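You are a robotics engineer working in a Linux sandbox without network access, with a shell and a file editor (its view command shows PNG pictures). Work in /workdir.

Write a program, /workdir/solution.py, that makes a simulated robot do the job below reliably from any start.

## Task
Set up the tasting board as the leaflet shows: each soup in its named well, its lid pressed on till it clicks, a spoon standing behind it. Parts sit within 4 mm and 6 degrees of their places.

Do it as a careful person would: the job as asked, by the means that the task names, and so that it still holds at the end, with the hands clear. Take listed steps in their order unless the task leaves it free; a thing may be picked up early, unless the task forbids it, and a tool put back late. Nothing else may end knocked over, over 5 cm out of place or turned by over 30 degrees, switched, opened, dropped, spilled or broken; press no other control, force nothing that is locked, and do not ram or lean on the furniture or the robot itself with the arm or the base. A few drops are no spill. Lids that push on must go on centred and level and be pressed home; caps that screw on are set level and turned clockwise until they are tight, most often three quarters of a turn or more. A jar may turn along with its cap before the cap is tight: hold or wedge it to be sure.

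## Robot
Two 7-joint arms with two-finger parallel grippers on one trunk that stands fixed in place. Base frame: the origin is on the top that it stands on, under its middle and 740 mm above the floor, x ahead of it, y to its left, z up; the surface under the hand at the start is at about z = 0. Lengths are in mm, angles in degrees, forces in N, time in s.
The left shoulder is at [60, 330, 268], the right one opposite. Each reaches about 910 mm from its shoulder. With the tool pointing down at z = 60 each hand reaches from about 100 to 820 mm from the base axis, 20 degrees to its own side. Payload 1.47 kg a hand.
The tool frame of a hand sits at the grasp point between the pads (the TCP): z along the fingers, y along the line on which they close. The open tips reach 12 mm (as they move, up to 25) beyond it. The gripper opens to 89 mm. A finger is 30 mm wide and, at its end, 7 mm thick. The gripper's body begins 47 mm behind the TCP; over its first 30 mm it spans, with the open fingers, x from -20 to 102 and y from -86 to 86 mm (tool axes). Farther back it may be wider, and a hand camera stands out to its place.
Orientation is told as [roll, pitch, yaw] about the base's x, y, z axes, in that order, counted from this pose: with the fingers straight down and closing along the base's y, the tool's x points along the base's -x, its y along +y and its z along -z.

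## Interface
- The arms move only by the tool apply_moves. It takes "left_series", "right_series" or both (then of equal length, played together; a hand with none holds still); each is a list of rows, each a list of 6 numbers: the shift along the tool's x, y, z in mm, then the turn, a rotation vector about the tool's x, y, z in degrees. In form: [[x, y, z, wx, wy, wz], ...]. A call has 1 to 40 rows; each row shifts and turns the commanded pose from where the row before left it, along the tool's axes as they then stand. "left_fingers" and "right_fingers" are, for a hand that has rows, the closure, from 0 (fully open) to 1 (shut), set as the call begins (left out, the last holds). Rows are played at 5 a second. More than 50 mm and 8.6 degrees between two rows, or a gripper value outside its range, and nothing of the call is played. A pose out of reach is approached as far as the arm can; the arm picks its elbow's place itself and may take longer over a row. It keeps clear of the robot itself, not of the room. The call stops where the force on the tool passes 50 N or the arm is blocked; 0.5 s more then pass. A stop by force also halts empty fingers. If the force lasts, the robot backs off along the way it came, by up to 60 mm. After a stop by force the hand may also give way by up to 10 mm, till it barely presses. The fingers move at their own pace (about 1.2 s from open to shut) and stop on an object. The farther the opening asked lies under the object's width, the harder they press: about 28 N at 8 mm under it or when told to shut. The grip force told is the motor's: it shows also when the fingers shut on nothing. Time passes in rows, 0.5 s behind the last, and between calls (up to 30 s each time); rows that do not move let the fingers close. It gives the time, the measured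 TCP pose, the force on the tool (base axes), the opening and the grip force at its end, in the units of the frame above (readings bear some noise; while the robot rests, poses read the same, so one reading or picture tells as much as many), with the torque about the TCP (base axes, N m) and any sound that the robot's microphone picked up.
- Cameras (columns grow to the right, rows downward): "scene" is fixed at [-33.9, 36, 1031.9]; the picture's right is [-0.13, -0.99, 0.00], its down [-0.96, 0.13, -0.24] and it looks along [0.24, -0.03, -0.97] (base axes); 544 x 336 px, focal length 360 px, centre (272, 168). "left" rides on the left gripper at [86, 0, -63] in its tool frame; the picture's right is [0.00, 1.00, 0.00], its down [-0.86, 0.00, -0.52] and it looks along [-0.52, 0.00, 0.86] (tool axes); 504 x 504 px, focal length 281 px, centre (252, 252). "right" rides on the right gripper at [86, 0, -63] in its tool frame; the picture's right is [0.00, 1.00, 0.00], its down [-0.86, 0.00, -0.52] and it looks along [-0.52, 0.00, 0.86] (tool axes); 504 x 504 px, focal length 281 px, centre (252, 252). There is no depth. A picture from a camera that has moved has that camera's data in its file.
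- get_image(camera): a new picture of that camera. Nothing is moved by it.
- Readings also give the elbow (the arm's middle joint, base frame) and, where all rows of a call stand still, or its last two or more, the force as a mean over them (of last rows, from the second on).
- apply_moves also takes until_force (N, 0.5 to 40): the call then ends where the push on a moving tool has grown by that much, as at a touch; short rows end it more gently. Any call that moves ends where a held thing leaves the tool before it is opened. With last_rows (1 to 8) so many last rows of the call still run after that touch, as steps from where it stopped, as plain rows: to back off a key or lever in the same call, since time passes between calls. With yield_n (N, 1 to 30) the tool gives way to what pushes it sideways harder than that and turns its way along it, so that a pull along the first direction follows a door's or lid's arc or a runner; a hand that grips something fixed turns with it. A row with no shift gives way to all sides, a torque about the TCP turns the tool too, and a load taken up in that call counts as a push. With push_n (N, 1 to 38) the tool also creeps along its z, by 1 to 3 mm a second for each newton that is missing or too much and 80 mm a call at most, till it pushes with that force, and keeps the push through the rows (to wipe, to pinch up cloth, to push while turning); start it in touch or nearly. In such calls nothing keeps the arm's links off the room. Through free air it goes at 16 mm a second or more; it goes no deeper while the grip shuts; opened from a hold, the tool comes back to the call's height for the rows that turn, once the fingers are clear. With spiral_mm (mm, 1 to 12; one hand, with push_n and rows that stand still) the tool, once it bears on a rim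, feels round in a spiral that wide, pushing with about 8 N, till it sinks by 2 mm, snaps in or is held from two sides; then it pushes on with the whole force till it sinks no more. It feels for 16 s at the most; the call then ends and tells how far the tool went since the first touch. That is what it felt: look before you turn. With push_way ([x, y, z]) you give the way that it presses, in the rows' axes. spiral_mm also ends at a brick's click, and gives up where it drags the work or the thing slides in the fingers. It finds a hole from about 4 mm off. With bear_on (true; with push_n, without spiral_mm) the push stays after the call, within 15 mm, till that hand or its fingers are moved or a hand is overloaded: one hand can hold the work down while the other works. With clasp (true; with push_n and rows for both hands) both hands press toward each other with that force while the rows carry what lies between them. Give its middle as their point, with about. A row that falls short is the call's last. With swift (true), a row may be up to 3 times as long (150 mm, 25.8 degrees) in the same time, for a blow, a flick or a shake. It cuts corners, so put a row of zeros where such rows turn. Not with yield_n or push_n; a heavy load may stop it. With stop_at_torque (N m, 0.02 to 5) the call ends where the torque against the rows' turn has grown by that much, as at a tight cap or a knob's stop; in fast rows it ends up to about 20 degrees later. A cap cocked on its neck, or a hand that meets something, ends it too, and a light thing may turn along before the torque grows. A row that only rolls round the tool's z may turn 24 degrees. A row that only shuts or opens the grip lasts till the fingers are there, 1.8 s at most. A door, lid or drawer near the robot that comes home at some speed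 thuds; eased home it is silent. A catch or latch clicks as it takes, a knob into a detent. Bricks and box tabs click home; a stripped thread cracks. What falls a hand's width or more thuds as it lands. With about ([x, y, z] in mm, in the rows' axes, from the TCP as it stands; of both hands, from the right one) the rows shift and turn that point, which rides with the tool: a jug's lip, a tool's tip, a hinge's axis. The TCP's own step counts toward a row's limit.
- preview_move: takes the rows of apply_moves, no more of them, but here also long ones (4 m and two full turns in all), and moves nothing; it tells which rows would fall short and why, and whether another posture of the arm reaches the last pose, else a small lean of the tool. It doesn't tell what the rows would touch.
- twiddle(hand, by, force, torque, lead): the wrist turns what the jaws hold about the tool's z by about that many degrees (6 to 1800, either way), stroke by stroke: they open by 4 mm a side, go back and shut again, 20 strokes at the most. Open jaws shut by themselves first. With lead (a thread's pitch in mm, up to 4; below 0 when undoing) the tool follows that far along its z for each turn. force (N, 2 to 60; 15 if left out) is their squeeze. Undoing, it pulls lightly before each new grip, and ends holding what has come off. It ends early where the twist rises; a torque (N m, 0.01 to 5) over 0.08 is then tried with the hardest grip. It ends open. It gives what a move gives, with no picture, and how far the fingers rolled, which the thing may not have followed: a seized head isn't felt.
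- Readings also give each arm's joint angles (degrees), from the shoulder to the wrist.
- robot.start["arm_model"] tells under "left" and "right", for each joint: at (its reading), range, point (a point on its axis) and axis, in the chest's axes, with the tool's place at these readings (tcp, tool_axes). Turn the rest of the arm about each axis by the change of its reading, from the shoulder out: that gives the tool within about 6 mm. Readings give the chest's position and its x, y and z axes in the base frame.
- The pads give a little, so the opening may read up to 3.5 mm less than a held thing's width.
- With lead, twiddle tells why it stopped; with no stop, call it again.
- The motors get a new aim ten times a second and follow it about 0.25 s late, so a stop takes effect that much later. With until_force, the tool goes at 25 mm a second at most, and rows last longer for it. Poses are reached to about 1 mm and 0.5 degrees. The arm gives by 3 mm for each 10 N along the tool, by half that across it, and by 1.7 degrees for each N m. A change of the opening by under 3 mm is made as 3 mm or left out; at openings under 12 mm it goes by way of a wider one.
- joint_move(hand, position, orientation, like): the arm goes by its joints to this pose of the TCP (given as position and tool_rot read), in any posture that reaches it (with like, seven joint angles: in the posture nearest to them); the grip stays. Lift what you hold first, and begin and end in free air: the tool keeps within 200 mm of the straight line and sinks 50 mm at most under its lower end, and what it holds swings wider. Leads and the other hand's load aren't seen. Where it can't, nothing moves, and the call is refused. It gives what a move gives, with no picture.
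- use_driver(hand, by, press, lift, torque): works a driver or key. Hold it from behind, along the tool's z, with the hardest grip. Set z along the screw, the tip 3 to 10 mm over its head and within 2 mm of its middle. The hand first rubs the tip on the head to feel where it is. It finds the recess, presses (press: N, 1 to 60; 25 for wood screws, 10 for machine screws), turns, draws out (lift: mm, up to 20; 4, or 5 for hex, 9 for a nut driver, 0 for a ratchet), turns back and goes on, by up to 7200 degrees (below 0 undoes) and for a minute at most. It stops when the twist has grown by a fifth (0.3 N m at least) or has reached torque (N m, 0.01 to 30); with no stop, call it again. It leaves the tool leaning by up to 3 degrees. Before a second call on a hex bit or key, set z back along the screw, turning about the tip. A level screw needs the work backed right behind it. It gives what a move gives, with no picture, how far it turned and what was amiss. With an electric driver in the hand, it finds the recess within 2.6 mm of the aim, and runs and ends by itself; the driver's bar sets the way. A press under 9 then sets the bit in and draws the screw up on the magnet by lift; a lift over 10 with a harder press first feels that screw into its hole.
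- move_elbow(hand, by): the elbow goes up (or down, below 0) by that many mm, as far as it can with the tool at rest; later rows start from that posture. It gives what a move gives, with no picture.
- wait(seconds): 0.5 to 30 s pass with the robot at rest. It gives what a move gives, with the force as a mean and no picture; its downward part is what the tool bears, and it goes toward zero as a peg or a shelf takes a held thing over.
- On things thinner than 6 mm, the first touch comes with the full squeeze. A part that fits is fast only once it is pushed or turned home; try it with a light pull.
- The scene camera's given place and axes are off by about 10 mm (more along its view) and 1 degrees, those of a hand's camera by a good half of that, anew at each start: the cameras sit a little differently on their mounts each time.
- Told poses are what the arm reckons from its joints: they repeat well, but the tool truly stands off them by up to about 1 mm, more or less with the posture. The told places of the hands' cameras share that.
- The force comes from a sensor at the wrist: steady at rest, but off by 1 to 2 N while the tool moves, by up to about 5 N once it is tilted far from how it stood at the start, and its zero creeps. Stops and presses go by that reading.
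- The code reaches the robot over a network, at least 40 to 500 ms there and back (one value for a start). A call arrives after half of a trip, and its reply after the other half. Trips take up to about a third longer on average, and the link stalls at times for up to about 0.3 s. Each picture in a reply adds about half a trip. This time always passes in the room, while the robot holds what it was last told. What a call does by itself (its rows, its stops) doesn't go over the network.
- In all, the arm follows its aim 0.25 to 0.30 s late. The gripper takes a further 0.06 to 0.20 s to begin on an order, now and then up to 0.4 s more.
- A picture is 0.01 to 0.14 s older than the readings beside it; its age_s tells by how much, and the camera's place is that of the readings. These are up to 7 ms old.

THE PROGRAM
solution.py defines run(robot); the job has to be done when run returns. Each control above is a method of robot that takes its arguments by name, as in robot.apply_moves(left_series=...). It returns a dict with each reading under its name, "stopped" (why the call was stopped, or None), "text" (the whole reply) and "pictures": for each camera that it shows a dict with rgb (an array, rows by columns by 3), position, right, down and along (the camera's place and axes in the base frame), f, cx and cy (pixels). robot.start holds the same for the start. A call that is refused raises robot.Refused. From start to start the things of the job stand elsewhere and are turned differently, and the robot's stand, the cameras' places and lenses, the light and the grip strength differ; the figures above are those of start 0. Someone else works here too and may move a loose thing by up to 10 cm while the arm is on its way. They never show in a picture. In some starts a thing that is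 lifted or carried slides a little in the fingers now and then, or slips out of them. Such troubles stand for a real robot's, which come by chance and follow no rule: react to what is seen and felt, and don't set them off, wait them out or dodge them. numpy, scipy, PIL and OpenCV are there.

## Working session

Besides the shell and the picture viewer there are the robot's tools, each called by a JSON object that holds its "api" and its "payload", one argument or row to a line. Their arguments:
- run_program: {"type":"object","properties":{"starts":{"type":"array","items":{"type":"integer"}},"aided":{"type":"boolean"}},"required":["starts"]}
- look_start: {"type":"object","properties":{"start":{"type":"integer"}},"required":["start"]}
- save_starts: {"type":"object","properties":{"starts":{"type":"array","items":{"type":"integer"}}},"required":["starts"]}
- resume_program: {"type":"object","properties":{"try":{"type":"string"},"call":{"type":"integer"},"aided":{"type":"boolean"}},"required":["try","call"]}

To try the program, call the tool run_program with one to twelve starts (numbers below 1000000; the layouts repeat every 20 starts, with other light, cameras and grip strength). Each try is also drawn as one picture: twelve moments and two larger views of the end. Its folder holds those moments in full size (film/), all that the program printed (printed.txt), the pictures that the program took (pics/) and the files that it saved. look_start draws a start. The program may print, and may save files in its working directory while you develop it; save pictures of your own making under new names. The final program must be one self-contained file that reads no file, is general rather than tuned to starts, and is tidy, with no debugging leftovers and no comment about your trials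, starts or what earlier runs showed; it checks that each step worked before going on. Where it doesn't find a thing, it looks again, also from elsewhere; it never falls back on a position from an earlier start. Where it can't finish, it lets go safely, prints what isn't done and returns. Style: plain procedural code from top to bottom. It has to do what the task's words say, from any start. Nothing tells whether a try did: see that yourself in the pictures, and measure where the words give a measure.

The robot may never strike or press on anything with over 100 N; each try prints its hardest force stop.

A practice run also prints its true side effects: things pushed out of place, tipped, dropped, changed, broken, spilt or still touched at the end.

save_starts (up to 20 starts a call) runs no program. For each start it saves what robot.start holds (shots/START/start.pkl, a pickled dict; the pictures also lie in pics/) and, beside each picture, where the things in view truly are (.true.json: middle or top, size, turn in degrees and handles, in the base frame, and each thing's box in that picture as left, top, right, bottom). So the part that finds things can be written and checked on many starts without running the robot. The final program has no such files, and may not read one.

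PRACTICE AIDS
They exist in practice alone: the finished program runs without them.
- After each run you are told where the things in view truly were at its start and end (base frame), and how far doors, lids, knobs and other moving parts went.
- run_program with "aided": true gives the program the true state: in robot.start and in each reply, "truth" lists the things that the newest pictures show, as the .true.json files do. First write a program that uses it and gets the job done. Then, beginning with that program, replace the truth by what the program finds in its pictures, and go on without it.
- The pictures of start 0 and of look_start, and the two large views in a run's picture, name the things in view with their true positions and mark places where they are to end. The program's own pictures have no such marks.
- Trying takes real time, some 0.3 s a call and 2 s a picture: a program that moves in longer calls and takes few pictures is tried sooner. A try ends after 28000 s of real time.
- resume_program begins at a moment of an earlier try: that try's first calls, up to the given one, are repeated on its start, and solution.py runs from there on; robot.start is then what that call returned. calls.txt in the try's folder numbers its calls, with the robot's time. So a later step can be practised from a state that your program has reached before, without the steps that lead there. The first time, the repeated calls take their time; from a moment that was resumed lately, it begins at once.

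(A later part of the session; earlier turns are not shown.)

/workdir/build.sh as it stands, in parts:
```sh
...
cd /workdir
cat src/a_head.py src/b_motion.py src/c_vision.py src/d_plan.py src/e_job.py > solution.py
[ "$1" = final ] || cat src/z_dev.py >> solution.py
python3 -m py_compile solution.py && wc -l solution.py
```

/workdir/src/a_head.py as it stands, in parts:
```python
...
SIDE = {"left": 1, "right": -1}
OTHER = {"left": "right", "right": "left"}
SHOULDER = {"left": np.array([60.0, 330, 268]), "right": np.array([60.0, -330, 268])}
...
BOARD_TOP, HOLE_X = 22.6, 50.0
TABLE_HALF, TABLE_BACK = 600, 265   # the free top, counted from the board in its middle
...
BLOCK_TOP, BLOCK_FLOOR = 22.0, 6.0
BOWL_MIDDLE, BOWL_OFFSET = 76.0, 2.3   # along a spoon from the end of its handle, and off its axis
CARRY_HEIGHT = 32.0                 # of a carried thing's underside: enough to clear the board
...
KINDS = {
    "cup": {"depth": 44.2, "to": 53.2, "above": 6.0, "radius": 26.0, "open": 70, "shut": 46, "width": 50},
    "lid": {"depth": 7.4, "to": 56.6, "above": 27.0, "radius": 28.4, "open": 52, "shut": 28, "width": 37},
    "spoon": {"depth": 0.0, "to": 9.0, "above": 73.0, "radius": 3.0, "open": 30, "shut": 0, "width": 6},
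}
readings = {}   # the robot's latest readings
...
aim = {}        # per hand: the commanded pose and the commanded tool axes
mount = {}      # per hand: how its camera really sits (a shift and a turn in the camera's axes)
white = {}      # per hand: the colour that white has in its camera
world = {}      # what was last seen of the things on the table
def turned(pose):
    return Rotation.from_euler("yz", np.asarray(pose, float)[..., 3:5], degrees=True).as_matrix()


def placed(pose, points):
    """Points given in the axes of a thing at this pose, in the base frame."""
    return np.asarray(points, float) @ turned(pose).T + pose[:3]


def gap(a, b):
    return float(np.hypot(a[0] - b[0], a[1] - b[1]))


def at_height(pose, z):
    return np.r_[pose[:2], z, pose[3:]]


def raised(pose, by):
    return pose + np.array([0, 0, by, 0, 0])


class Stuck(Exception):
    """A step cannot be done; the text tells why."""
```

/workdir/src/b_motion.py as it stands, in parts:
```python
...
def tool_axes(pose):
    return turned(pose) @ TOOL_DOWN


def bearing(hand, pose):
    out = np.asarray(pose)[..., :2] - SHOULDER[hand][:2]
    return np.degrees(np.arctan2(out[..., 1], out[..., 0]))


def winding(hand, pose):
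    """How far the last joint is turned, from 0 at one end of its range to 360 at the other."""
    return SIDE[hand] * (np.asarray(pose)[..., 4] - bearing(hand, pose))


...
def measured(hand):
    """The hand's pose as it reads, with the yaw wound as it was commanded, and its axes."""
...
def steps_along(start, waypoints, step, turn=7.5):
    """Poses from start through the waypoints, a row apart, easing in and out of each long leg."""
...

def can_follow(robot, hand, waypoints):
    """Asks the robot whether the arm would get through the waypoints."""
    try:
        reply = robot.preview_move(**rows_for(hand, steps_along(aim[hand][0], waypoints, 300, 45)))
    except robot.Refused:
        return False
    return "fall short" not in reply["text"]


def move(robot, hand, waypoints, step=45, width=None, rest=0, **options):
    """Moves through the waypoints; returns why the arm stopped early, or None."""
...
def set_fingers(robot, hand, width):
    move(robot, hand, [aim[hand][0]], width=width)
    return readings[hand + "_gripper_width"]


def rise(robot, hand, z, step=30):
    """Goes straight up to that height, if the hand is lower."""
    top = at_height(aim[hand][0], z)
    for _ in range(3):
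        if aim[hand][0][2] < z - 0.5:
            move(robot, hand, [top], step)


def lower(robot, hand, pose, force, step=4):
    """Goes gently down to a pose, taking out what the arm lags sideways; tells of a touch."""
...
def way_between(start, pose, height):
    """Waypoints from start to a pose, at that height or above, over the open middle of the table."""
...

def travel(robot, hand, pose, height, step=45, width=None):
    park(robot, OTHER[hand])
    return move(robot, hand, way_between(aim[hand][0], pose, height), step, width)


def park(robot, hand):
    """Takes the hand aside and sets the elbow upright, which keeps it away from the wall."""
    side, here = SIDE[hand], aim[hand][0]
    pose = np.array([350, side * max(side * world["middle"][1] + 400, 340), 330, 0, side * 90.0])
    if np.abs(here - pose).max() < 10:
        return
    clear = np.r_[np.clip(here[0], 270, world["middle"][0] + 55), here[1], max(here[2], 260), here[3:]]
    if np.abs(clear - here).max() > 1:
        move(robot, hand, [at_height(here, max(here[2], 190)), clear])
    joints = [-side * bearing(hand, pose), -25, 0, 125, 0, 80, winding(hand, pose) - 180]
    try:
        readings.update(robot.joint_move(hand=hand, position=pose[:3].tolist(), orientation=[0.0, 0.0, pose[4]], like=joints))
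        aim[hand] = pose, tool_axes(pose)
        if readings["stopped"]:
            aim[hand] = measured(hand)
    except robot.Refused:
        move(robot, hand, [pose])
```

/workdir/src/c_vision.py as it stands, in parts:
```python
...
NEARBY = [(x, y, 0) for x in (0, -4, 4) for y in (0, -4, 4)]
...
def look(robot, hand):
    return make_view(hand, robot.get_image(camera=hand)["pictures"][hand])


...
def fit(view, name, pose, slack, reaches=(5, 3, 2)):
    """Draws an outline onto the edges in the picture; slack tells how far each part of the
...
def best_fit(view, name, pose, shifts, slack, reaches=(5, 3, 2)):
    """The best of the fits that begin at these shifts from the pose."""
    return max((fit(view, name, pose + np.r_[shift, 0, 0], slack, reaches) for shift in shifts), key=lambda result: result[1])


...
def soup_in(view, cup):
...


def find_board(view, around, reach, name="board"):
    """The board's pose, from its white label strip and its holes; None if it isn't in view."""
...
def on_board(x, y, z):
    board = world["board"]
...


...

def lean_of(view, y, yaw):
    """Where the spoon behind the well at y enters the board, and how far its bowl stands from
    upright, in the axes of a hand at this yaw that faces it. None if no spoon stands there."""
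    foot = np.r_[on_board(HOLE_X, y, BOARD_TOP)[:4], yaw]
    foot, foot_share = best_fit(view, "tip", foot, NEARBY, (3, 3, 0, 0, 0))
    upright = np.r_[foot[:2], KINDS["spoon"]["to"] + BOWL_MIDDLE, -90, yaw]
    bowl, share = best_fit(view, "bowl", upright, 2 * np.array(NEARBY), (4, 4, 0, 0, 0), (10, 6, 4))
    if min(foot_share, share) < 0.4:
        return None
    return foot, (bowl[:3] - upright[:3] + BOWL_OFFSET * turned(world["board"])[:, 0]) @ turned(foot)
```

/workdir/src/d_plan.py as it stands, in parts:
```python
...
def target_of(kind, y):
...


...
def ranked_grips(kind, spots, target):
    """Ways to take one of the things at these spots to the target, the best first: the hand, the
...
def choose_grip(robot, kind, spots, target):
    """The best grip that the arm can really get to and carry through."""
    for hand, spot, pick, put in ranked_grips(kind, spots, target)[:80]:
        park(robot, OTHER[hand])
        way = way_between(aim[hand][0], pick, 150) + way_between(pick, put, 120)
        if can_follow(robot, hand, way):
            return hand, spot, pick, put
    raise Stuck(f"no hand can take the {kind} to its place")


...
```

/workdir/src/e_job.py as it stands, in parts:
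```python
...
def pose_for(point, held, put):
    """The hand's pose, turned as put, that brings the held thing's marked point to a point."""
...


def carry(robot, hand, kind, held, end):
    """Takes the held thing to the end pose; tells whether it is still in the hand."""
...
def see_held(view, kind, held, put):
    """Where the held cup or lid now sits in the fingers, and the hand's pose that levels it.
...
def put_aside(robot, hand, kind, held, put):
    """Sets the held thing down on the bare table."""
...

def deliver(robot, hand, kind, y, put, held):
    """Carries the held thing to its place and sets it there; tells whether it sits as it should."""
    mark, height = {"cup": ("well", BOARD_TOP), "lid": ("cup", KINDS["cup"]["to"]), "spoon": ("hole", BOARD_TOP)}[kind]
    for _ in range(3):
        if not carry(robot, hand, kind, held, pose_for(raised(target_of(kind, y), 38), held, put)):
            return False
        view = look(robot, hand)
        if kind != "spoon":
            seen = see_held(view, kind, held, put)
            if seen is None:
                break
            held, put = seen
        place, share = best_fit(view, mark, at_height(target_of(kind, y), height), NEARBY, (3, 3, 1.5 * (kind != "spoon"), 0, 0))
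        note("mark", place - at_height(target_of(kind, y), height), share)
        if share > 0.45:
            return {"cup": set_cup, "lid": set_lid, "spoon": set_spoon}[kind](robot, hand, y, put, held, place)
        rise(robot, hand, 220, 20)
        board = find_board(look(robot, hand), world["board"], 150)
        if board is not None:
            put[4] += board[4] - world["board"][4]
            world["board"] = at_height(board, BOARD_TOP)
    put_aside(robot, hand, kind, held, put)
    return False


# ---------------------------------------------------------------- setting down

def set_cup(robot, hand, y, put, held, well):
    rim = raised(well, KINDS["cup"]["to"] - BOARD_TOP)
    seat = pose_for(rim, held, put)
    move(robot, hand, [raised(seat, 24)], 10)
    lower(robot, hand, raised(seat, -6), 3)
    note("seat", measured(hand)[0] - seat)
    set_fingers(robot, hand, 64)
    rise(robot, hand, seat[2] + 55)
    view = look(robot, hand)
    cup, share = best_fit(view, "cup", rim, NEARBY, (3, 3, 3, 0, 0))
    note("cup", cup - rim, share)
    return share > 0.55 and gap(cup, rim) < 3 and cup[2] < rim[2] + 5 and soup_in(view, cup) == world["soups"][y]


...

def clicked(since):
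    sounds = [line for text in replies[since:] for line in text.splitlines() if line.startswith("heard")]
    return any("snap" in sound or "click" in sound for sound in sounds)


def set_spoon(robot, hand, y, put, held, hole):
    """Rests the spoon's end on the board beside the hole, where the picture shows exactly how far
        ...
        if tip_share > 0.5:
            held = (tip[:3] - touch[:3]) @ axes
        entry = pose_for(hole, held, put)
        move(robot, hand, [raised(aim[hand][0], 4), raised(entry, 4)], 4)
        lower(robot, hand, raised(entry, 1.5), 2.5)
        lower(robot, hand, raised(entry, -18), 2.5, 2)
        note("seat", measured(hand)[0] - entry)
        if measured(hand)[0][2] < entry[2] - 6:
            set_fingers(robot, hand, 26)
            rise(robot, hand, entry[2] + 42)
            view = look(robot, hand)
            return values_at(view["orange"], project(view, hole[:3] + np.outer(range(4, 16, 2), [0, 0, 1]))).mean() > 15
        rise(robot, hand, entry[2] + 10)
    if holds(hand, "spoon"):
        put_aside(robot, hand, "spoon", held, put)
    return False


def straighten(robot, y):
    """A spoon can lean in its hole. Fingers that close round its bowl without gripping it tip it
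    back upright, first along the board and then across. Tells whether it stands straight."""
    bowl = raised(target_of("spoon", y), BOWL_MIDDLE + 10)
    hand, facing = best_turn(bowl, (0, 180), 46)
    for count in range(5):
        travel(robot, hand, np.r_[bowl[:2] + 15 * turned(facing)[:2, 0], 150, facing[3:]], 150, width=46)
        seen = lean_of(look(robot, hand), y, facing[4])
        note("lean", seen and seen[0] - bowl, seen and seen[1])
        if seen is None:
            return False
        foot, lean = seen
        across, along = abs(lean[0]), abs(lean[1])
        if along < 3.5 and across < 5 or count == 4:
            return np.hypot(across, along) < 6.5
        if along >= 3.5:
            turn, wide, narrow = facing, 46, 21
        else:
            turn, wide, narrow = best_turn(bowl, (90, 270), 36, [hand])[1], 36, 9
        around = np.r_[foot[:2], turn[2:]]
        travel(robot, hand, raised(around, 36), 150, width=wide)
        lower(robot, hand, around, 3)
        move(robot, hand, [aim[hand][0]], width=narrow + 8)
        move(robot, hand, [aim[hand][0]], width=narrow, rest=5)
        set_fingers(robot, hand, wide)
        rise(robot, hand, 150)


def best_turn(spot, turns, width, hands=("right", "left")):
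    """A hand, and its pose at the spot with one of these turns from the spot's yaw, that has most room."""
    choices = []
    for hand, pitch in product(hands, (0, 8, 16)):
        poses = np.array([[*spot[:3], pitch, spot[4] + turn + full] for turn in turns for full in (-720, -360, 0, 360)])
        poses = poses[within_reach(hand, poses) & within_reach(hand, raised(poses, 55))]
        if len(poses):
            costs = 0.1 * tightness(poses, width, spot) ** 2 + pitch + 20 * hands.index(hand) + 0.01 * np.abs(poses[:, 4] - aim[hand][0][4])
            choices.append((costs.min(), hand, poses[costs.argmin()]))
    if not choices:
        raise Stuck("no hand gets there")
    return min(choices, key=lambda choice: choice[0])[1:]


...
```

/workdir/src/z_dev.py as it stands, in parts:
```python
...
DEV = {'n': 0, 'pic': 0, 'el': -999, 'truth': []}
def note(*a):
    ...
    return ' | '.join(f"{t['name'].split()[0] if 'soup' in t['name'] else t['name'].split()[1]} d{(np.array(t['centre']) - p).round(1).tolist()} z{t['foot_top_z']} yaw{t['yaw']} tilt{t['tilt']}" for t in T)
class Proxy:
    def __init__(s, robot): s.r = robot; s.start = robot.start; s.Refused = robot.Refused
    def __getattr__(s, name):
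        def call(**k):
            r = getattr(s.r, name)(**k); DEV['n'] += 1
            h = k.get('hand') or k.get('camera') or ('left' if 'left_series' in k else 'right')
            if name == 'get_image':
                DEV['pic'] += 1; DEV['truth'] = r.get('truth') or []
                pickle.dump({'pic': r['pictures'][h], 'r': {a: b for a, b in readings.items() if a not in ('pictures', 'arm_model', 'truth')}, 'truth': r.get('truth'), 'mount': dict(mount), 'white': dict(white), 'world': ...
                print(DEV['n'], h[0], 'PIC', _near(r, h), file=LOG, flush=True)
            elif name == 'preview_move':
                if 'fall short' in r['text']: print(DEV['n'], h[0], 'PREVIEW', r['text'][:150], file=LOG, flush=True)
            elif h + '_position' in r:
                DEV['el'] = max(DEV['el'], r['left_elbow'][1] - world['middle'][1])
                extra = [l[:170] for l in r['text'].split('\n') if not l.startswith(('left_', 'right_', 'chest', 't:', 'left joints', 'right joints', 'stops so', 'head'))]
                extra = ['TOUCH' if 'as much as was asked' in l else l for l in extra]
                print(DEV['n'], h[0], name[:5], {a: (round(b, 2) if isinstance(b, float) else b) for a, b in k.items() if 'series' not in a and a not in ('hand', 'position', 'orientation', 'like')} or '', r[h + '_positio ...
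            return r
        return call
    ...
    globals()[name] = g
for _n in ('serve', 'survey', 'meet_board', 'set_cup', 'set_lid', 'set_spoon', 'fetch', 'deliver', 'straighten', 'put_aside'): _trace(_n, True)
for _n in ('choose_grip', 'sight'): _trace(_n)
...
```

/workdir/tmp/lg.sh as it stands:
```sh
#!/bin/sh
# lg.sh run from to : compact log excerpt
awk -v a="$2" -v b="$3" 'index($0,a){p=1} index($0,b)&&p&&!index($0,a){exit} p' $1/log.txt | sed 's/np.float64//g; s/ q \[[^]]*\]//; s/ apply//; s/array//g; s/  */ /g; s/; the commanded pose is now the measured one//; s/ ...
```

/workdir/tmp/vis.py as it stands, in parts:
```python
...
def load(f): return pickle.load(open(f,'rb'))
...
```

```bash
cd /workdir && python3 - <<'E'
p='src/b_motion.py';s=open(p).read()
s=s.replace('''def can_follow(robot, hand, waypoints):
    """Asks the robot whether the arm would get through the waypoints."""
    try:
''','''def arm_frames(hand, joints):
    """A point on each joint's axis, those axes, and the tool's place and axes, at these angles."""
    model, points, axes = readings["arm_model"][hand], [], []
    steps = Rotation.from_rotvec(model["axis"] * (joints - model["at"])[:, None], degrees=True).as_matrix()
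    turn, shift = np.eye(3), np.array(readings["chest position"])
    for point, axis, step in zip(np.array(model["point"]), np.array(model["axis"]), steps):
        points.append(turn @ point + shift)
        axes.append(turn @ axis)
        turn, shift = turn @ step, shift + turn @ (point - step @ point)
    return np.array(points), np.array(axes), turn @ model["tcp"] + shift, turn @ np.transpose(model["tool_axes"])


def elbow_clears_wall(waypoints):
    """Whether the left elbow stays off the side wall, if the arm gets through the waypoints with
    the least motion of its joints. Folded all the way, it would swing out unforeseeably."""
    joints = np.array(readings["left_joint angles"], float)
    for pose in steps_along(aim["left"][0], waypoints, 25):
        points, axes, place, tool = arm_frames("left", joints)
        if points[3, 1] + 90 * abs(axes[3, 1]) > world["middle"][1] + TABLE_HALF - 70 or joints[3] > 175:
            return False
        error = np.r_[pose[:3] - place, 300 * Rotation.from_matrix(tool_axes(pose) @ tool.T).as_rotvec()]
        joints += np.degrees(np.linalg.lstsq(np.vstack([np.cross(axes, place - points).T, 300 * axes.T]), error, rcond=1e-3)[0])
    return True


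def can_follow(robot, hand, waypoints):
    """Whether the arm would get through the waypoints."""
    if hand == "left" and not elbow_clears_wall(waypoints):
        return False
    try:
''')
open(p,'w').write(s)
E
cat > tmp/k4.py <<'E'
import pickle,json,glob,sys,time,numpy as np
np.set_printoptions(precision=0,suppress=True,linewidth=170)
for f in ('a_head','b_motion','c_vision','d_plan'): exec(compile(open(f'/workdir/src/{f}.py').read(),f,'exec'))
readings.update(pickle.load(open('shots/0/start.pkl','rb')))
def ik(hand,pose,q):
    q=np.array(q,float)
    for _ in range(30):
        P,A,p,R=arm_frames(hand,q);e=np.r_[pose[:3]-p,300*Rotation.from_matrix(tool_axes(pose)@R.T).as_rotvec()]
        q+=0.5*np.degrees(np.linalg.lstsq(np.vstack([np.cross(A,p-P).T,300*A.T]),e,rcond=1e-3)[0])
    return q
def setup(bx,by,d1,d3):
    world.update(middle=np.array([bx,by]),board=np.array([bx,by,22.6,0,0]),leaflet=np.array([bx+130,by,0,0,0]),cups={},lids=[],block=None,done=[],missed=[])
    for hand in SIDE:
        side=SIDE[hand];pose=np.array([350, side * max(side * by + 400, 340), 330, 0, side * 90.0])
        q=ik(hand,pose,[-side*bearing(hand,pose)+d1*(side>0),-25,d3*(side>0),125,0,80,winding(hand,pose)-180])
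        readings[hand+'_joint angles']=q;aim[hand]=pose,tool_axes(pose)
if __name__=='__main__':
  for d1,d3 in ((0,0),(-30,25),(-50,40)):
    setup(369,-8,d1,d3);print(d1,d3,readings['left_joint angles'],arm_frames('left',readings['left_joint angles'])[0][3])
    for x in (70,110,150,190,230,270):
        row=[]
        for y in (60,110,160,210,260,330,400,470):
            spot=np.array([x,y,44.2,0,0.])
            if gap(spot,SHOULDER['left'])<100: row.append('      -     ');continue
            r='   NONE     '
            for i,(hand,_,pick,put) in enumerate(ranked_grips('cup',[spot],target_of('cup',40))[:80]):
                if hand=='right' or elbow_clears_wall(way_between(aim[hand][0],raised(pick,55),150)+[pick]+way_between(pick,put,100)):
                    r=f'{hand[0]}{i:2d} {pick[3]:3.0f} {pick[4]:4.0f}';break
            row.append(r)
        print(x,' | '.join(row))
E
time python3 tmp/k4.py
```

```text
0 0 [ -12.  -36.    0.  132.    0.   84. -102.] [-65. 303. 536.]
70 l 0 -24  225 | l 0   0  240 | l 0 -16  150 | l 0 -24  120 |       -      |       -      |       -      | l24 -24  270
110 l 0 -16  210 | l 0   0  210 | l 0 -16  165 | l 0 -24  150 |       -      |       -      |       -      | l16 -24  210
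150 l 0   0  180 | l 0   0   90 | l 0  -8   90 | l 0 -16  135 |    NONE      |       -      |    NONE      | l 2 -24  180
190 l 0   0   90 | l 0   0   90 | l 9   0  165 | l 0 -16  180 | l 4 -24  180 | l 0 -24  180 | l 4 -24  180 | l 1 -16  180
230 l 0   0   90 | l 0   0   90 | l 0   0   75 | l15   0  225 | l 0 -16  180 | l 0 -16  180 | l 0 -16  180 | l13   0  360
270 l 0   0  180 | l 0   0  180 | l 0   0  150 | l 0   0  105 | l11   0  195 | l17  -8  180 | l16   0  300 | l 0   0  105
-30 25 [ -36.  -38.   17.  132.   10.   85. -114.] [-44. 235. 530.]
70 l 0 -24  225 | l 0   0  240 | l 0 -16  150 | l 0 -24  120 |       -      |       -      |       -      | l24 -24  270
110 l 0 -16  210 | l 0   0  210 | l 0 -16  165 | l 0 -24  150 |       -      |       -      |       -      | l16 -24  210
150 l 0   0  180 | l 0   0   90 | l 0  -8   90 | l 0 -16  135 | l 0 -24  150 |       -      |    NONE      | l 2 -24  180
190 l 0   0   90 | l 0   0   90 | l 0   0   90 | l 0 -16  180 | l 0 -16  150 | l 0 -24  180 | l 4 -24  180 | l 1 -16  180
230 l 0   0   90 | l 0   0   90 | l 0   0   75 | l 6   0  150 | l 0 -16  180 | l 0 -16  180 | l 0 -16  180 | l11   0  330
270 l 0   0  180 | l 0   0  180 | l 0   0  150 | l 0   0  105 | l 0   0  105 | l11   0  210 | l10   0  210 | l 0   0  105
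-50 40 [ -50.  -41.   26.  131.   17.   87. -121.] [-24. 196. 520.]
70 l 0 -24  225 | l 0   0  240 | l 0 -16  150 | l 0 -24  120 |       -      |       -      |       -      | l24 -24  270
110 l 0 -16  210 | l 0   0  210 | l 0 -16  165 | l 0 -24  150 |       -      |       -      |       -      | l16 -24  210
150 l 0   0  180 | l 0   0   90 | l 0  -8   90 | l 0 -16  135 | l 0 -24  150 |       -      |    NONE      | l 2 -24  180
190 l 0   0   90 | l 0   0   90 | l 0   0   90 | l 0 -16  180 | l 0 -16  150 | l 0 -24  180 | l 1 -16  210 | l 1 -16  180
230 l 0   0   90 | l 0   0   90 | l 0   0   75 | l 0   0  105 | l 0 -16  180 | l 0 -16  180 | l 0 -16  180 | l 9   0  210
270 l 0   0  180 | l 0   0  180 | l 0   0  150 | l 0   0  105 | l 0   0  105 | l 6   0  165 | l 3   0  150 | l 0   0  105
real	0m20.460s
user	0m20.559s
sys	0m0.048s
```

```bash
cd /workdir && sh tmp/lg.sh runs/015_start13 "== serve lid -40" "== serve spoon 120" 250 | sed 's/ F \[[^]]*\]//' | cut -c1-260 | head -100
```

```text
== serve lid -40
== fetch lid -40
 # choose_grip lid -> ('right', ([292.2, -2.3, 7.4, 0. , 0. ]), ([ 292.2, -2.3, 34.4, 0. , -105. ]), ([ 417. , 152.1, 83.6, 0. , -105. ])) cpu 0.29
171 r {'right': 0.41} [292.0, -2.0, 88.3] [-0.2, -0.1, -104.9] w 51.9 t 272.0 
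172 r PIC lid d[0.0, -1.0, -79.3] z[0.0, 18.0] yaw119.0 tilt0
 # sight lid -40 -> [293.3 -3.1 7.4 0. 0. ] cpu 0.14
173 r [293.0, -2.8, 68.3] [-0.1, 0.0, -104.9] w 51.9 t 274.2 
174 r PIC lid d[-1.0, -0.2, -59.3] z[0.0, 18.0] yaw119.0 tilt0
 # sight lid -40 -> [293. -3.2 7.3 0. 0. ] cpu 0.15
175 r {'until_force': 4} [292.7, -4.0, 43.2] [-0.1, 0.0, -104.9] w 51.9 t 276.7 
176 r {'until_force': 4} [293.7, -2.8, 33.1] [-0.1, 0.0, -104.9] w 51.9 t 278.1 
177 r {'right': 0.68} [293.6, -2.4, 33.5] [0.0, 0.0, -104.9] w 36.9 t 280.1 
== deliver right lid -40
179 r [293.4, -2.9, 64.7] [-0.1, 0.0, -104.9] w 36.9 t 282.4 
180 r [312.5, 66.6, 64.7] [-0.1, -0.1, -104.9] w 26.1 t 284.0 ['stopped in row 5 (right hand): the held thing left the tool']
181 r PIC 
182 r {'right': 0.41} [312.6, 66.8, 64.4] [-0.1, 0.0, -104.9] w 51.6 t 285.4 
183 r [312.1, 66.1, 115.2] [0.0, 0.0, -104.9] w 51.9 t 286.9 
184 r PIC 
185 r [313.0, 66.7, 220.3] [-0.1, 0.0, -104.9] w 51.6 t 289.3 
186 r {'right': 0.0} [312.6, 66.8, 220.3] [-0.1, 0.0, -104.9] w 88.8 t 290.8 
187 r PIC 
 # DROP lid [('black bean soup sample', [418.0, 72.0, 32.0], 0, -17.0), ('dome lid', [287.0, 25.0, 9.0], 0, 120.0)]
== fetch lid -40
 # choose_grip lid -> ('right', ([385.4, -85.9, 7.4, 0. , 0. ]), ([385.4, -85.9, 34.4, 0. , 0. ]), ([417. , 152.1, 83.6, 0. , -75. ])) cpu 0.14
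189 r {'right': 0.41} [385.4, -84.9, 90.1] [0.0, 0.0, 0.0] w 51.6 t 296.0 
190 r PIC lid d[-0.4, -2.1, -81.1] z[0.0, 18.0] yaw94.0 tilt0
 # sight lid -40 -> [386.7 -86.8 6.9 0. 0. ] cpu 0.15
191 r [385.8, -86.4, 68.8] [0.0, 0.0, 0.0] w 51.6 t 298.2 
192 r PIC lid d[-0.8, -0.6, -59.8] z[0.0, 18.0] yaw94.0 tilt0
 # sight lid -40 -> [386.8 -86.5 7.4 0. 0. ] cpu 0.16
193 r {'until_force': 4} [387.4, -86.6, 44.8] [0.0, 0.0, 0.0] w 51.6 t 300.5 
194 r {'until_force': 4} [387.1, -86.3, 34.7] [0.0, 0.0, 0.0] w 51.9 t 301.9 
195 r {'right': 0.68} [387.0, -86.3, 34.6] [0.0, 0.0, 0.0] w 36.9 t 303.9 
== deliver right lid -40
197 r [386.7, -86.3, 66.8] [0.0, 0.0, 0.0] w 36.9 t 306.2 
198 r [401.2, 138.5, 98.5] [0.1, 0.0, -70.5] w 28.5 t 311.2 ['stopped in row 20 (right hand): the held thing left the tool']
199 r PIC corn d[16.8, 14.5, -66.5] z[9.0, 54.0] yaw-63.0 tilt0 | lid d[-18.2, -14.5, -51.5] z[20.0, 74.0] yaw26.0 tilt37
200 r {'right': 0.41} [401.0, 138.6, 98.3] [0.1, 0.0, -70.5] w 51.6 t 313.3 
201 r [400.7, 138.1, 148.8] [0.1, 0.0, -70.5] w 51.6 t 314.8 
202 r PIC corn d[17.3, 14.9, -116.8] z[9.0, 54.0] yaw-63.0 tilt0 | lid d[-17.7, -14.1, -101.8] z[20.0, 74.0] yaw26.0 tilt37
203 r [401.1, 138.5, 219.8] [0.1, 0.0, -70.5] w 51.6 t 316.9 
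204 r {'right': 0.0} [401.1, 138.6, 219.6] [0.1, 0.0, -70.5] w 88.5 t 318.5 
205 r PIC corn d[16.9, 14.4, -187.6] z[9.0, 54.0] yaw-63.0 tilt0 | lid d[-18.1, -14.6, -172.6] z[20.0, 74.0] yaw26.0 tilt37
 # DROP lid [('split pea soup sample', [418.0, 232.0, 32.0], 0, 16.0), ('corn soup sample', [418.0, 153.0, 32.0], 0, -63.0), ('black bean soup sample', [418.0, 72.0, 32.0], 0, -17.0), ('dome lid', [418.0, 232.0, 57.0], 0, 92.0), ('dome lid', [383.0, 
== fetch lid -40
== survey right
206 r {'right': 0.0} [339.8, 127.0, 299.6] [0.2, 0.2, -150.0] w 88.8 t 322.2 
207 r PIC 
 # choose_grip lid -> ('right', ([288.6, 24.4, 7.4, 0. , 0. ]), ([288.6, 24.4, 34.4, 0. , -90. ]), ([417. , 152.1, 83.6, 0. , -90. ])) cpu 0.14
209 r {'right': 0.41} [288.8, 24.5, 89.4] [0.1, -0.1, -90.1] w 51.6 t 326.3 
210 r PIC lid d[-1.8, 0.5, -80.4] z[0.0, 18.0] yaw120.0 tilt0
 # sight lid -40 -> [288.6 24.9 7.3 0. 0. ] cpu 0.14
211 r [288.6, 24.3, 69.9] [0.2, -0.1, -90.1] w 51.6 t 328.5 
212 r PIC lid d[-1.6, 0.7, -60.9] z[0.0, 18.0] yaw120.0 tilt0
 # sight lid -40 -> [288.1 24.5 7.2 0. 0. ] cpu 0.14
213 r {'until_force': 4} [288.0, 24.6, 44.4] [0.2, -0.1, -90.1] w 51.6 t 330.9 
214 r {'until_force': 4} [288.1, 25.1, 34.7] [0.2, -0.1, -90.1] w 51.6 t 332.3 
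215 r {'right': 0.68} [288.0, 25.0, 34.7] [0.2, -0.1, -90.1] w 36.9 t 334.4 
== deliver right lid -40
217 r [288.0, 24.6, 67.5] [0.2, -0.1, -90.1] w 36.9 t 336.6 
218 r [417.3, 153.1, 122.8] [0.3, 0.0, -90.1] w 36.9 t 340.6 
219 r PIC corn d[0.7, -0.1, -90.8] z[9.0, 54.0] yaw-63.0 tilt0 | lid d[-0.3, -0.1, -25.8] z[84.0, 109.0] yaw120.0 tilt5
 # held lid [-0.3 0.8 1.7] -4.87 0.78
 # mark [2.3 1. 0.1 0. 0. ] 0.97
== set_lid right -40
220 r [417.9, 151.3, 106.0] [0.2, 4.8, -90.1] w 36.9 t 342.6 
221 r {'until_force': 3} [418.2, 152.3, 97.5] [0.2, 4.8, -90.1] w 36.9 t 344.2 ['TOUCH']
 # seat [-0.3 0.8 11.6 -0.1 -0.1]
222 r {'right': 0.5} [418.2, 152.2, 97.5] [0.2, 4.8, -90.1] w 44.4 t 345.4 
223 r [417.8, 151.4, 111.8] [0.2, 4.8, -90.1] w 44.4 t 346.5 
224 r [419.4, 152.5, 117.2] [0.2, 0.0, -90.2] w 44.4 t 347.6 
225 r PIC corn d[-1.4, 0.5, -85.2] z[9.0, 54.0] yaw-63.0 tilt0 | lid d[-1.4, 2.5, -53.2] z[43.0, 85.0] yaw121.0 tilt18
 # lid [-0.1 1.8 -0.2 0. 0. ] 0.46
226 r PIC corn d[-1.4, 0.5, -85.2] z[9.0, 54.0] yaw-63.0 tilt0 | lid d[-1.4, 2.5, -53.2] z[43.0, 85.0] yaw121.0 tilt18
227 r {'right': 0.41} [419.4, 152.5, 117.4] [0.2, 0.0, -90.2] w 52.5 t 349.6 
228 r [418.5, 154.0, 167.7] [0.3, 0.1, -90.1] w 52.5 t 351.2 
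229 r PIC corn d[-0.5, -1.0, -135.7] z[9.0, 54.0] yaw-63.0 tilt0 | lid d[-0.5, 1.0, -103.7] z[43.0, 85.0] yaw121.0 tilt18
230 r [418.2, 153.7, 220.8] [0.2, 0.1, -90.1] w 52.5 t 353.1 
231 r {'right': 0.0} [418.3, 153.7, 220.6] [0.2, 0.1, -90.1] w 88.5 t 354.7 
232 r PIC corn d[-0.3, -0.7, -188.6] z[9.0, 54.0] yaw-63.0 tilt0 | lid d[-0.3, 1.3, -156.6] z[43.0, 85.0] yaw121.0 tilt18
 # DROP lid [('split pea soup sample', [418.0, 232.0, 32.0], 0, 16.0), ('corn soup sample', [418.0, 153.0, 32.0], 0, -63.0), ('black bean soup sample', [418.0, 72.0, 32.0], 0, -16.0), ('dome lid', [418.0, 232.0, 57.0], 0, 92.0), ('dome lid', [418.0, 
== fetch lid -40
== survey right
233 r {'right': 0.0} [339.6, 126.4, 300.2] [0.0, 0.2, -149.8] w 88.5 t 357.8 
234 r PIC 
235 r {'right': 0.0} [379.4, -12.9, 300.3] [-0.1, -0.2, -90.0] w 88.5 t 361.1 
236 r PIC 
237 r {'right': 0.0} [349.1, -152.8, 300.0] [0.1, 0.3, -140.1] w 88.5 t 364.2 
238 r PIC 
239 r {'right': 0.0} [464.9, -92.5, 279.8] [0.0, 0.0, -50.1] w 88.5 t 368.2 
240 r PIC spoon d[7.1, 19.5, -227.8] z[6.0, 97.0] yaw-89.0 tilt0 | spoon d[8.1, -24.5, -227.8] z[6.0, 97.0] yaw-89.0 tilt0
241 r {'right': 0.0} [424.0, 128.0, 279.9] [-0.3, 0.1, -20.1] w 88.5 t 370.9 
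242 r PIC corn d[-6.0, 25.0, -247.9] z[9.0, 54.0] yaw-63.0 tilt0 | lid d[-6.0, 27.0, -215.9] z[43.0, 85.0] yaw121.0 tilt18 | lid d[-11.0, -13.0, -231.9] z[15.0, 81.0] yaw31.0 tilt40
243 r {'right': 0.0} [289.2, 227.9, 248.7] [0.1, 0.1, 169.9] w 88.5 t 377.3 
244 r PIC 
245 r {'right': 0.0} [289.7, 7.1, 218.4] [-0.2, 0.0, 160.1] w 88.5 t 380.1 
246 r PIC 
247 r {'right': 0.0} [329.9, -192.3, 218.9] [0.2, -0.1, -90.0] w 88.5 t 384.8 
248 r PIC 
```

```bash
cd /workdir && sh tmp/lg.sh runs/015_start3 "== serve lid -120" "== serve spoon 120" 250 | cut -c1-230 | head -60
```

```text
== serve lid -120
== fetch lid -120
 # choose_grip lid -> ('right', ([ 106.8, -232.6, 7.4, 0. , 0. ]), ([ 108. , -228.4, 37.6, -18. , -105. ]), ([ 320.5, -122.7, 86.8, -18. , -105. ])) cpu 0.02
177 r {'right': 0.41} [107.8, -229.1, 92.0] [0.2, -18.1, -105.0] F [0.3, 0.6, 0.5] w 52.0 t 267.3 
178 r PIC lid d[1.2, 4.1, -83.0] z[0.0, 18.0] yaw81.0 tilt0
 # sight lid -120 -> [ 106.2 -225.2 8.3 0. 0. ] cpu 0.18
179 r [107.0, -220.4, 72.9] [0.2, -18.0, -105.0] F [0.2, 0.0, 0.5] w 52.0 t 269.4 
180 r PIC lid d[2.0, -4.6, -63.9] z[0.0, 18.0] yaw81.0 tilt0
 # sight lid -120 -> [ 107. -225.6 8.6 0. 0. ] cpu 0.2
181 r {'until_force': 4} [108.0, -222.0, 48.3] [0.4, -18.1, -105.3] F [0.0, 0.3, 0.6] w 52.0 t 272.0 
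182 r {'until_force': 4} [108.5, -221.3, 38.4] [0.0, -18.1, -105.2] F [-0.1, 0.0, 1.0] w 52.0 t 273.3 
183 r {'right': 0.68} [108.4, -221.3, 38.4] [0.0, -18.1, -105.2] F [0.0, -0.1, 1.2] w 36.0 t 275.3 
== deliver right lid -120
185 r [108.5, -221.5, 69.0] [-0.1, -18.1, -105.1] F [0.3, 0.0, 0.5] w 36.0 t 277.4 
186 r [321.2, -123.1, 124.6] [0.1, -17.8, -105.2] F [0.4, 0.2, 0.5] w 36.0 t 281.6 
187 r PIC black d[-3.2, -3.9, -92.6] z[9.0, 54.0] yaw107.0 tilt0 | lid d[-2.2, -3.9, -29.6] z[86.0, 104.0] yaw81.0 tilt0
 # held lid [-1. 0.3 1.5] 0.32 0.8
 # mark [ 0.5 -0. 2.6 0. 0. ] 0.81
== set_lid right -120
188 r [321.7, -122.2, 110.3] [0.2, -17.8, -105.2] F [0.3, -0.1, 0.6] w 36.0 t 283.1 
189 r {'until_force': 3} [320.8, -121.0, 94.3] [0.2, -17.8, -105.2] F [0.2, 0.1, 0.6] w 36.0 t 284.6 
190 r {'until_force': 3} [320.9, -121.2, 91.9] [0.2, -17.8, -105.2] F [0.6, 0.3, 0.4] w 36.0 t 285.8 ['TOUCH']
 # seat [-0.2 -0.1 1.8 0.2 -0.1]
191 r {'right': 0.5} [321.0, -121.1, 91.9] [0.2, -17.8, -105.2] F [0.5, 0.1, 0.4] w 44.0 t 286.9 
192 r [320.7, -120.5, 114.9] [0.1, -17.7, -105.1] F [0.2, 0.1, 0.6] w 44.0 t 287.8 
193 r [319.7, -127.2, 120.0] [0.2, 0.0, -105.1] F [0.4, 0.0, 0.2] w 44.0 t 289.4 
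194 r PIC black d[-1.7, -0.8, -88.0] z[9.0, 54.0] yaw107.0 tilt0 | lid d[-1.7, 0.2, -62.0] z[49.0, 67.0] yaw82.0 tilt0
 # lid [-0.1 -3.2 -1.2 0. 0. ] 0.81
195 r PIC black d[-1.7, -0.8, -88.0] z[9.0, 54.0] yaw107.0 tilt0 | lid d[-1.7, 0.2, -62.0] z[49.0, 67.0] yaw82.0 tilt0
196 r {'right': 0.41} [319.9, -127.2, 119.9] [0.2, -0.1, -105.1] F [0.3, -0.1, 0.2] w 52.0 t 291.2 
197 r [319.3, -127.7, 169.2] [0.1, 0.0, -105.1] F [0.2, 0.3, 0.0] w 52.0 t 292.7 
198 r PIC black d[-1.3, -0.3, -137.2] z[9.0, 54.0] yaw107.0 tilt0 | lid d[-1.3, 0.7, -111.2] z[49.0, 67.0] yaw82.0 tilt0
199 r [319.1, -127.5, 220.4] [0.1, 0.0, -105.0] F [0.2, 0.3, 0.3] w 52.0 t 294.4 
200 r {'right': 0.0} [319.1, -127.5, 220.2] [0.1, 0.0, -105.0] F [0.1, 0.3, 0.2] w 88.7 t 295.8 
201 r PIC black d[-1.1, -0.5, -188.2] z[9.0, 54.0] yaw107.0 tilt0 | lid d[-1.1, 0.5, -162.2] z[49.0, 67.0] yaw82.0 tilt0
 # DROP lid [('corn soup sample', [319.0, -47.0, 32.0], 0, -179.0), ('black bean soup sample', [318.0, -128.0, 32.0], 0, 107.0), ('tasting spoon', [393.0, -218.0, 52.0], 0, -84.0), ('dome lid', [318.0, -127.0, 58.0], 0, 82.0), ('d
== fetch lid -120
== survey right
202 r {'right': 0.0} [339.4, -72.6, 300.4] [0.3, 0.2, -149.9] F [0.3, 0.1, 0.5] w 88.7 t 298.3 
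203 r PIC 
204 r {'right': 0.0} [380.0, -213.1, 300.4] [0.2, -0.1, -90.0] F [0.3, 0.0, 0.2] w 88.7 t 301.4 
205 r PIC spoon d[13.0, -4.9, -248.4] z[6.0, 97.0] yaw-84.0 tilt0
206 r {'right': 0.0} [349.3, -353.1, 300.5] [0.0, 0.3, -140.0] F [0.0, 0.2, 0.3] w 88.7 t 304.5 
207 r PIC 
208 r {'right': 0.0} [356.9, -292.8, 279.7] [-0.1, 0.2, -49.9] F [0.3, 0.1, 0.4] w 88.7 t 308.2 
209 r PIC 
210 r {'right': 0.0} [317.5, -72.5, 279.5] [-0.1, -0.1, -20.0] F [0.1, 0.3, 0.2] w 88.7 t 310.7 
211 r PIC corn d[1.5, 25.5, -247.5] z[9.0, 54.0] yaw-179.0 tilt0 | lid d[1.5, 25.5, -222.5] z[48.0, 66.0] yaw85.0 tilt0
212 r {'right': 0.0} [289.8, 27.7, 248.2] [0.1, 0.2, 169.9] F [0.4, 0.0, 0.4] w 88.7 t 316.7 
213 r PIC split d[28.2, 5.3, -216.2] z[9.0, 54.0] yaw65.0 tilt0 | lid d[28.2, 5.3, -191.2] z[48.0, 66.0] yaw76.0 tilt0
214 r {'right': 0.0} [289.7, -193.1, 219.3] [-0.1, 0.1, 160.1] F [0.3, 0.0, 0.2] w 88.7 t 319.0 
215 r PIC 
216 r {'right': 0.0} [329.9, -392.8, 219.0] [0.0, 0.1, -90.1] F [0.3, 0.3, 0.3] w 88.7 t 323.4 
217 r PIC 
== survey left
218 r [329.7, -392.3, 259.8] [0.2, 0.0, -90.1] F [0.3, 0.0, 0.3] w 88.7 t 324.9 
219 r joint [350.5, -412.4, 329.5] [0.0, 0.1, -89.9] F [0.3, 0.2, 0.6] w 88.7 t 327.6 
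220 l {'left': 0.0} [340.7, 47.9, 300.6] [-0.3, 0.1, 150.1] F [-0.1, 0.3, -0.1] w 88.7 t 330.2 
221 l PIC split d[-22.7, -14.9, -268.6] z[9.0, 54.0] yaw65.0 tilt0 | lid d[-22.7, -14.9, -243.6] z[48.0, 66.0] yaw76.0 tilt0
222 l {'left': 0.0} [380.4, 188.1, 300.1] [-0.2, 0.2, 90.1] F [0.0, 0.2, -0.1] w 88.7 t 333.4 
```

```bash
cd /workdir && python3 - <<'E'
def sub(p,a,b):
    s=open(p).read(); assert s.count(a)==1,(p,a,s.count(a)); open(p,'w').write(s.replace(a,b))
def between(p,a,b,new):
    s=open(p).read(); i=s.index(a); j=s.index(b,i) if b else len(s); open(p,'w').write(s[:i]+new+s[j:])
sub('src/a_head.py','76.0, 2.3 ','76.0, 0.9 ')
sub('src/a_head.py','"above": 6.0','"above": 1.0')
sub('src/a_head.py','"above": 27.0','"above": 25.0')
between('src/b_motion.py','def travel','def park','''def travel(robot, hand, pose, height, step=45, width=None):
    """Goes to a pose by way of that height; returns why it didn't get there, or None."""
    park(robot, OTHER[hand])
    for _ in range(2):
        way = way_between(aim[hand][0], pose, height)
        if hand == "right" or elbow_clears_wall(way):
            return move(robot, hand, way, step, width)
        park(robot, hand)
    return "no room for the elbow"


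''')
sub('src/b_motion.py','"""Takes the hand aside and sets the elbow upright, which keeps it away from the wall."""','"""Takes the hand aside and sets the elbow up; the left one leans away from the wall."""')
sub('src/b_motion.py','''    joints = [-side * bearing(hand, pose), -25, 0, 125, 0, 80, winding(hand, pose) - 180]
''','''    lean = 25 * (hand == "left")
    joints = [-side * bearing(hand, pose) - lean, -35, 0.7 * lean, 130, 0.4 * lean, 85, winding(hand, pose) - 180]
''')
between('src/d_plan.py','    for hand, spot, pick, put in ranked_grips(kind, spots, target)[:80]:','    raise Stuck(f"no hand can','''    grips = ranked_grips(kind, spots, target)
    for count in (12, 100):
        for hand, spot, pick, put in grips[:count]:
            park(robot, OTHER[hand])
            if can_follow(robot, hand, way_between(aim[hand][0], raised(pick, 55), 150) + [pick] + way_between(pick, put, 120)):
                return hand, spot, pick, put
        for hand in SIDE:
            park(robot, hand)
''')
between('src/c_vision.py','def lean_of',None,'''def lean_of(view, y, yaw):
    """Where the spoon behind the well at y enters the board, and how far its bowl stands from
    upright, in the axes of a hand at this yaw that faces it. None if no spoon stands there."""
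    lid, share = best_fit(view, "lid", on_board(0, y, KINDS["lid"]["to"]), NEARBY, (3, 3, 2, 0, 0))
    foot = np.r_[on_board(HOLE_X, y, BOARD_TOP)[:4], yaw]
    if share > 0.6:
        foot[:2] = placed(lid, [HOLE_X, 0, 0])[:2]
    foot, foot_share = fit(view, "tip", foot, (0.3, 2, 0, 0, 0))
    upright = np.r_[foot[:2], KINDS["spoon"]["to"] + BOWL_MIDDLE, -90, yaw]
    bowl, share = best_fit(view, "bowl", upright, 2 * np.array(NEARBY), (4, 4, 0, 0, 0), (10, 6, 4))
    if min(foot_share, share) < 0.3:
        return None
    return foot, ((bowl[:3] - upright[:3] + BOWL_OFFSET * turned(world["board"])[:, 0]) @ turned(foot))[:2]


''')
between('src/e_job.py','def deliver','def clicked','''def deliver(robot, hand, kind, y, put, held):
    """Carries the held thing to its place and sets it there; tells whether it sits as it should."""
    mark, height = {"cup": ("well", BOARD_TOP), "lid": ("cup", KINDS["cup"]["to"]), "spoon": ("hole", BOARD_TOP)}[kind]
    for _ in range(4):
        if not carry(robot, hand, kind, held, pose_for(raised(target_of(kind, y), 38), held, put)):
            return False
        view = look(robot, hand)
        if kind != "spoon":
            seen = see_held(view, kind, held, put)
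            if seen is None:
                break
            held, put = seen
        place, share = best_fit(view, mark, at_height(target_of(kind, y), height), NEARBY, (3, 3, 1.5 * (kind != "spoon"), 0, 0))
        note("mark", place - at_height(target_of(kind, y), height), share)
        if share < 0.45:
            rise(robot, hand, 220, 20)
            board = find_board(look(robot, hand), world["board"], 150)
            if board is not None:
                put[4] += board[4] - world["board"][4]
                world["board"] = at_height(board, BOARD_TOP)
        elif kind == "spoon":
            return set_spoon(robot, hand, y, put, held, place)
        else:
            place = raised(place, KINDS[kind]["to"] - height)
            seat = pose_for(place, held, put)
            move(robot, hand, [raised(seat, 22)], 10)
            lower(robot, hand, raised(seat, -6), 3)
            note("seat", measured(hand)[0] - seat)
            if measured(hand)[0][2] < seat[2] + 4:
                return leave_cup(robot, hand, y, place) if kind == "cup" else press_lid(robot, hand, place)
    put_aside(robot, hand, kind, held, put)
    return False


# ---------------------------------------------------------------- setting down

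def leave_cup(robot, hand, y, rim):
    """Lets go of the cup; tells whether the right soup stands in the well."""
    set_fingers(robot, hand, 64)
    rise(robot, hand, rim[2] + 60)
    view = look(robot, hand)
    cup, share = best_fit(view, "cup", rim, NEARBY, (3, 3, 3, 0, 0))
    note("cup", cup - rim, share)
    return share > 0.55 and gap(cup, rim) < 3 and cup[2] < rim[2] + 5 and soup_in(view, cup) == world["soups"][y]


def press_lid(robot, hand, flange):
    """Lets go of the lid, sees that it is centred, and presses on its flange till it clicks."""
    told = len(replies)
    set_fingers(robot, hand, 44)
    rise(robot, hand, flange[2] + 60)
    lid, share = best_fit(look(robot, hand), "lid", flange, NEARBY, (3, 3, 3, 0, 0))
    note("lid", lid - flange, share)
    if share < 0.55 or gap(lid, flange) > 2.5 or lid[2] > flange[2] + 3.5:
        return False
    upright = np.r_[0, aim[hand][0][4]]
    if abs(aim[hand][0][3]) > 1:
        move(robot, hand, [np.r_[raised(lid, 60)[:3], upright]], 20)
        lid = best_fit(look(robot, hand), "lid", lid, NEARBY, (3, 3, 3, 0, 0))[0]
    over = np.r_[lid[:3], upright]
    move(robot, hand, [raised(over, 42)], 10)
    lower(robot, hand, raised(over, 18), 4)
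    note("touch", measured(hand)[0] - over)
    touch = aim[hand][0]
    for force in (12, 20, 27, 33, 38):
        move(robot, hand, [touch], rest=5, push_n=force)
        if clicked(told):
            break
    rise(robot, hand, touch[2] + 30, 15)
    aim[hand] = measured(hand)
    return clicked(told)


''')
sub('src/e_job.py','''            set_fingers(robot, hand, 26)
''','''            move(robot, hand, [aim[hand][0]], width=9, rest=5)
            set_fingers(robot, hand, 26)
''')
between('src/e_job.py','    for count in range(5):','def best_turn','''    axis = 0
    for count in range(9):
        travel(robot, hand, np.r_[bowl[:2] + 15 * turned(facing)[:2, 0], 150, facing[3:]], 150, width=46)
        seen = lean_of(look(robot, hand), y, facing[4])
        note("lean", seen and seen[0][:2] - bowl[:2], seen and seen[1], _tilt(y))
        if seen is None:
            return False
        foot, lean = seen
        if np.hypot(*(lean * [0.8, 1])) < 4.3 or count == 8:
            return np.hypot(*(lean * [0.8, 1])) < 6
        axis = 1 - axis if min(abs(lean)) > 2 else np.argmax(abs(lean))
        turn, wide, narrow = (facing, 46, 21) if axis else (best_turn(bowl, (90, 270), 36, [hand])[1], 36, 7)
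        around = np.r_[foot[:2] - 0.25 * lean[axis] * turned(facing)[:2, axis], turn[2:]]
        travel(robot, hand, raised(around, 36), 150, width=wide)
        lower(robot, hand, around, 3)
        set_fingers(robot, hand, narrow + 8)
        move(robot, hand, [aim[hand][0]], width=narrow, rest=5)
        set_fingers(robot, hand, wide)
        rise(robot, hand, 150)


''')
sub('src/z_dev.py',"'set_cup', 'set_lid', ","'leave_cup', 'press_lid', ")
sub('src/z_dev.py',"class Proxy:","""def _tilt(y):
    return ['T%d' % t['tilt'] for t in DEV['truth'] if t['name'] == 'tasting spoon' and gap(t['centre'], target_of('spoon', y)) < 20]
def _load(robot, f):
    d = pickle.load(open(f, 'rb')); world.update(d['world']); mount.update(d['mount']); white.update(d['white'])
    readings.update(pickle.load(open('/workdir/shots/0/start.pkl', 'rb'))); readings.update(robot.start)
    for hand in SIDE: aim[hand] = measured(hand)
class Proxy:""")
E
./build.sh
```

```text
1116 solution.py
```

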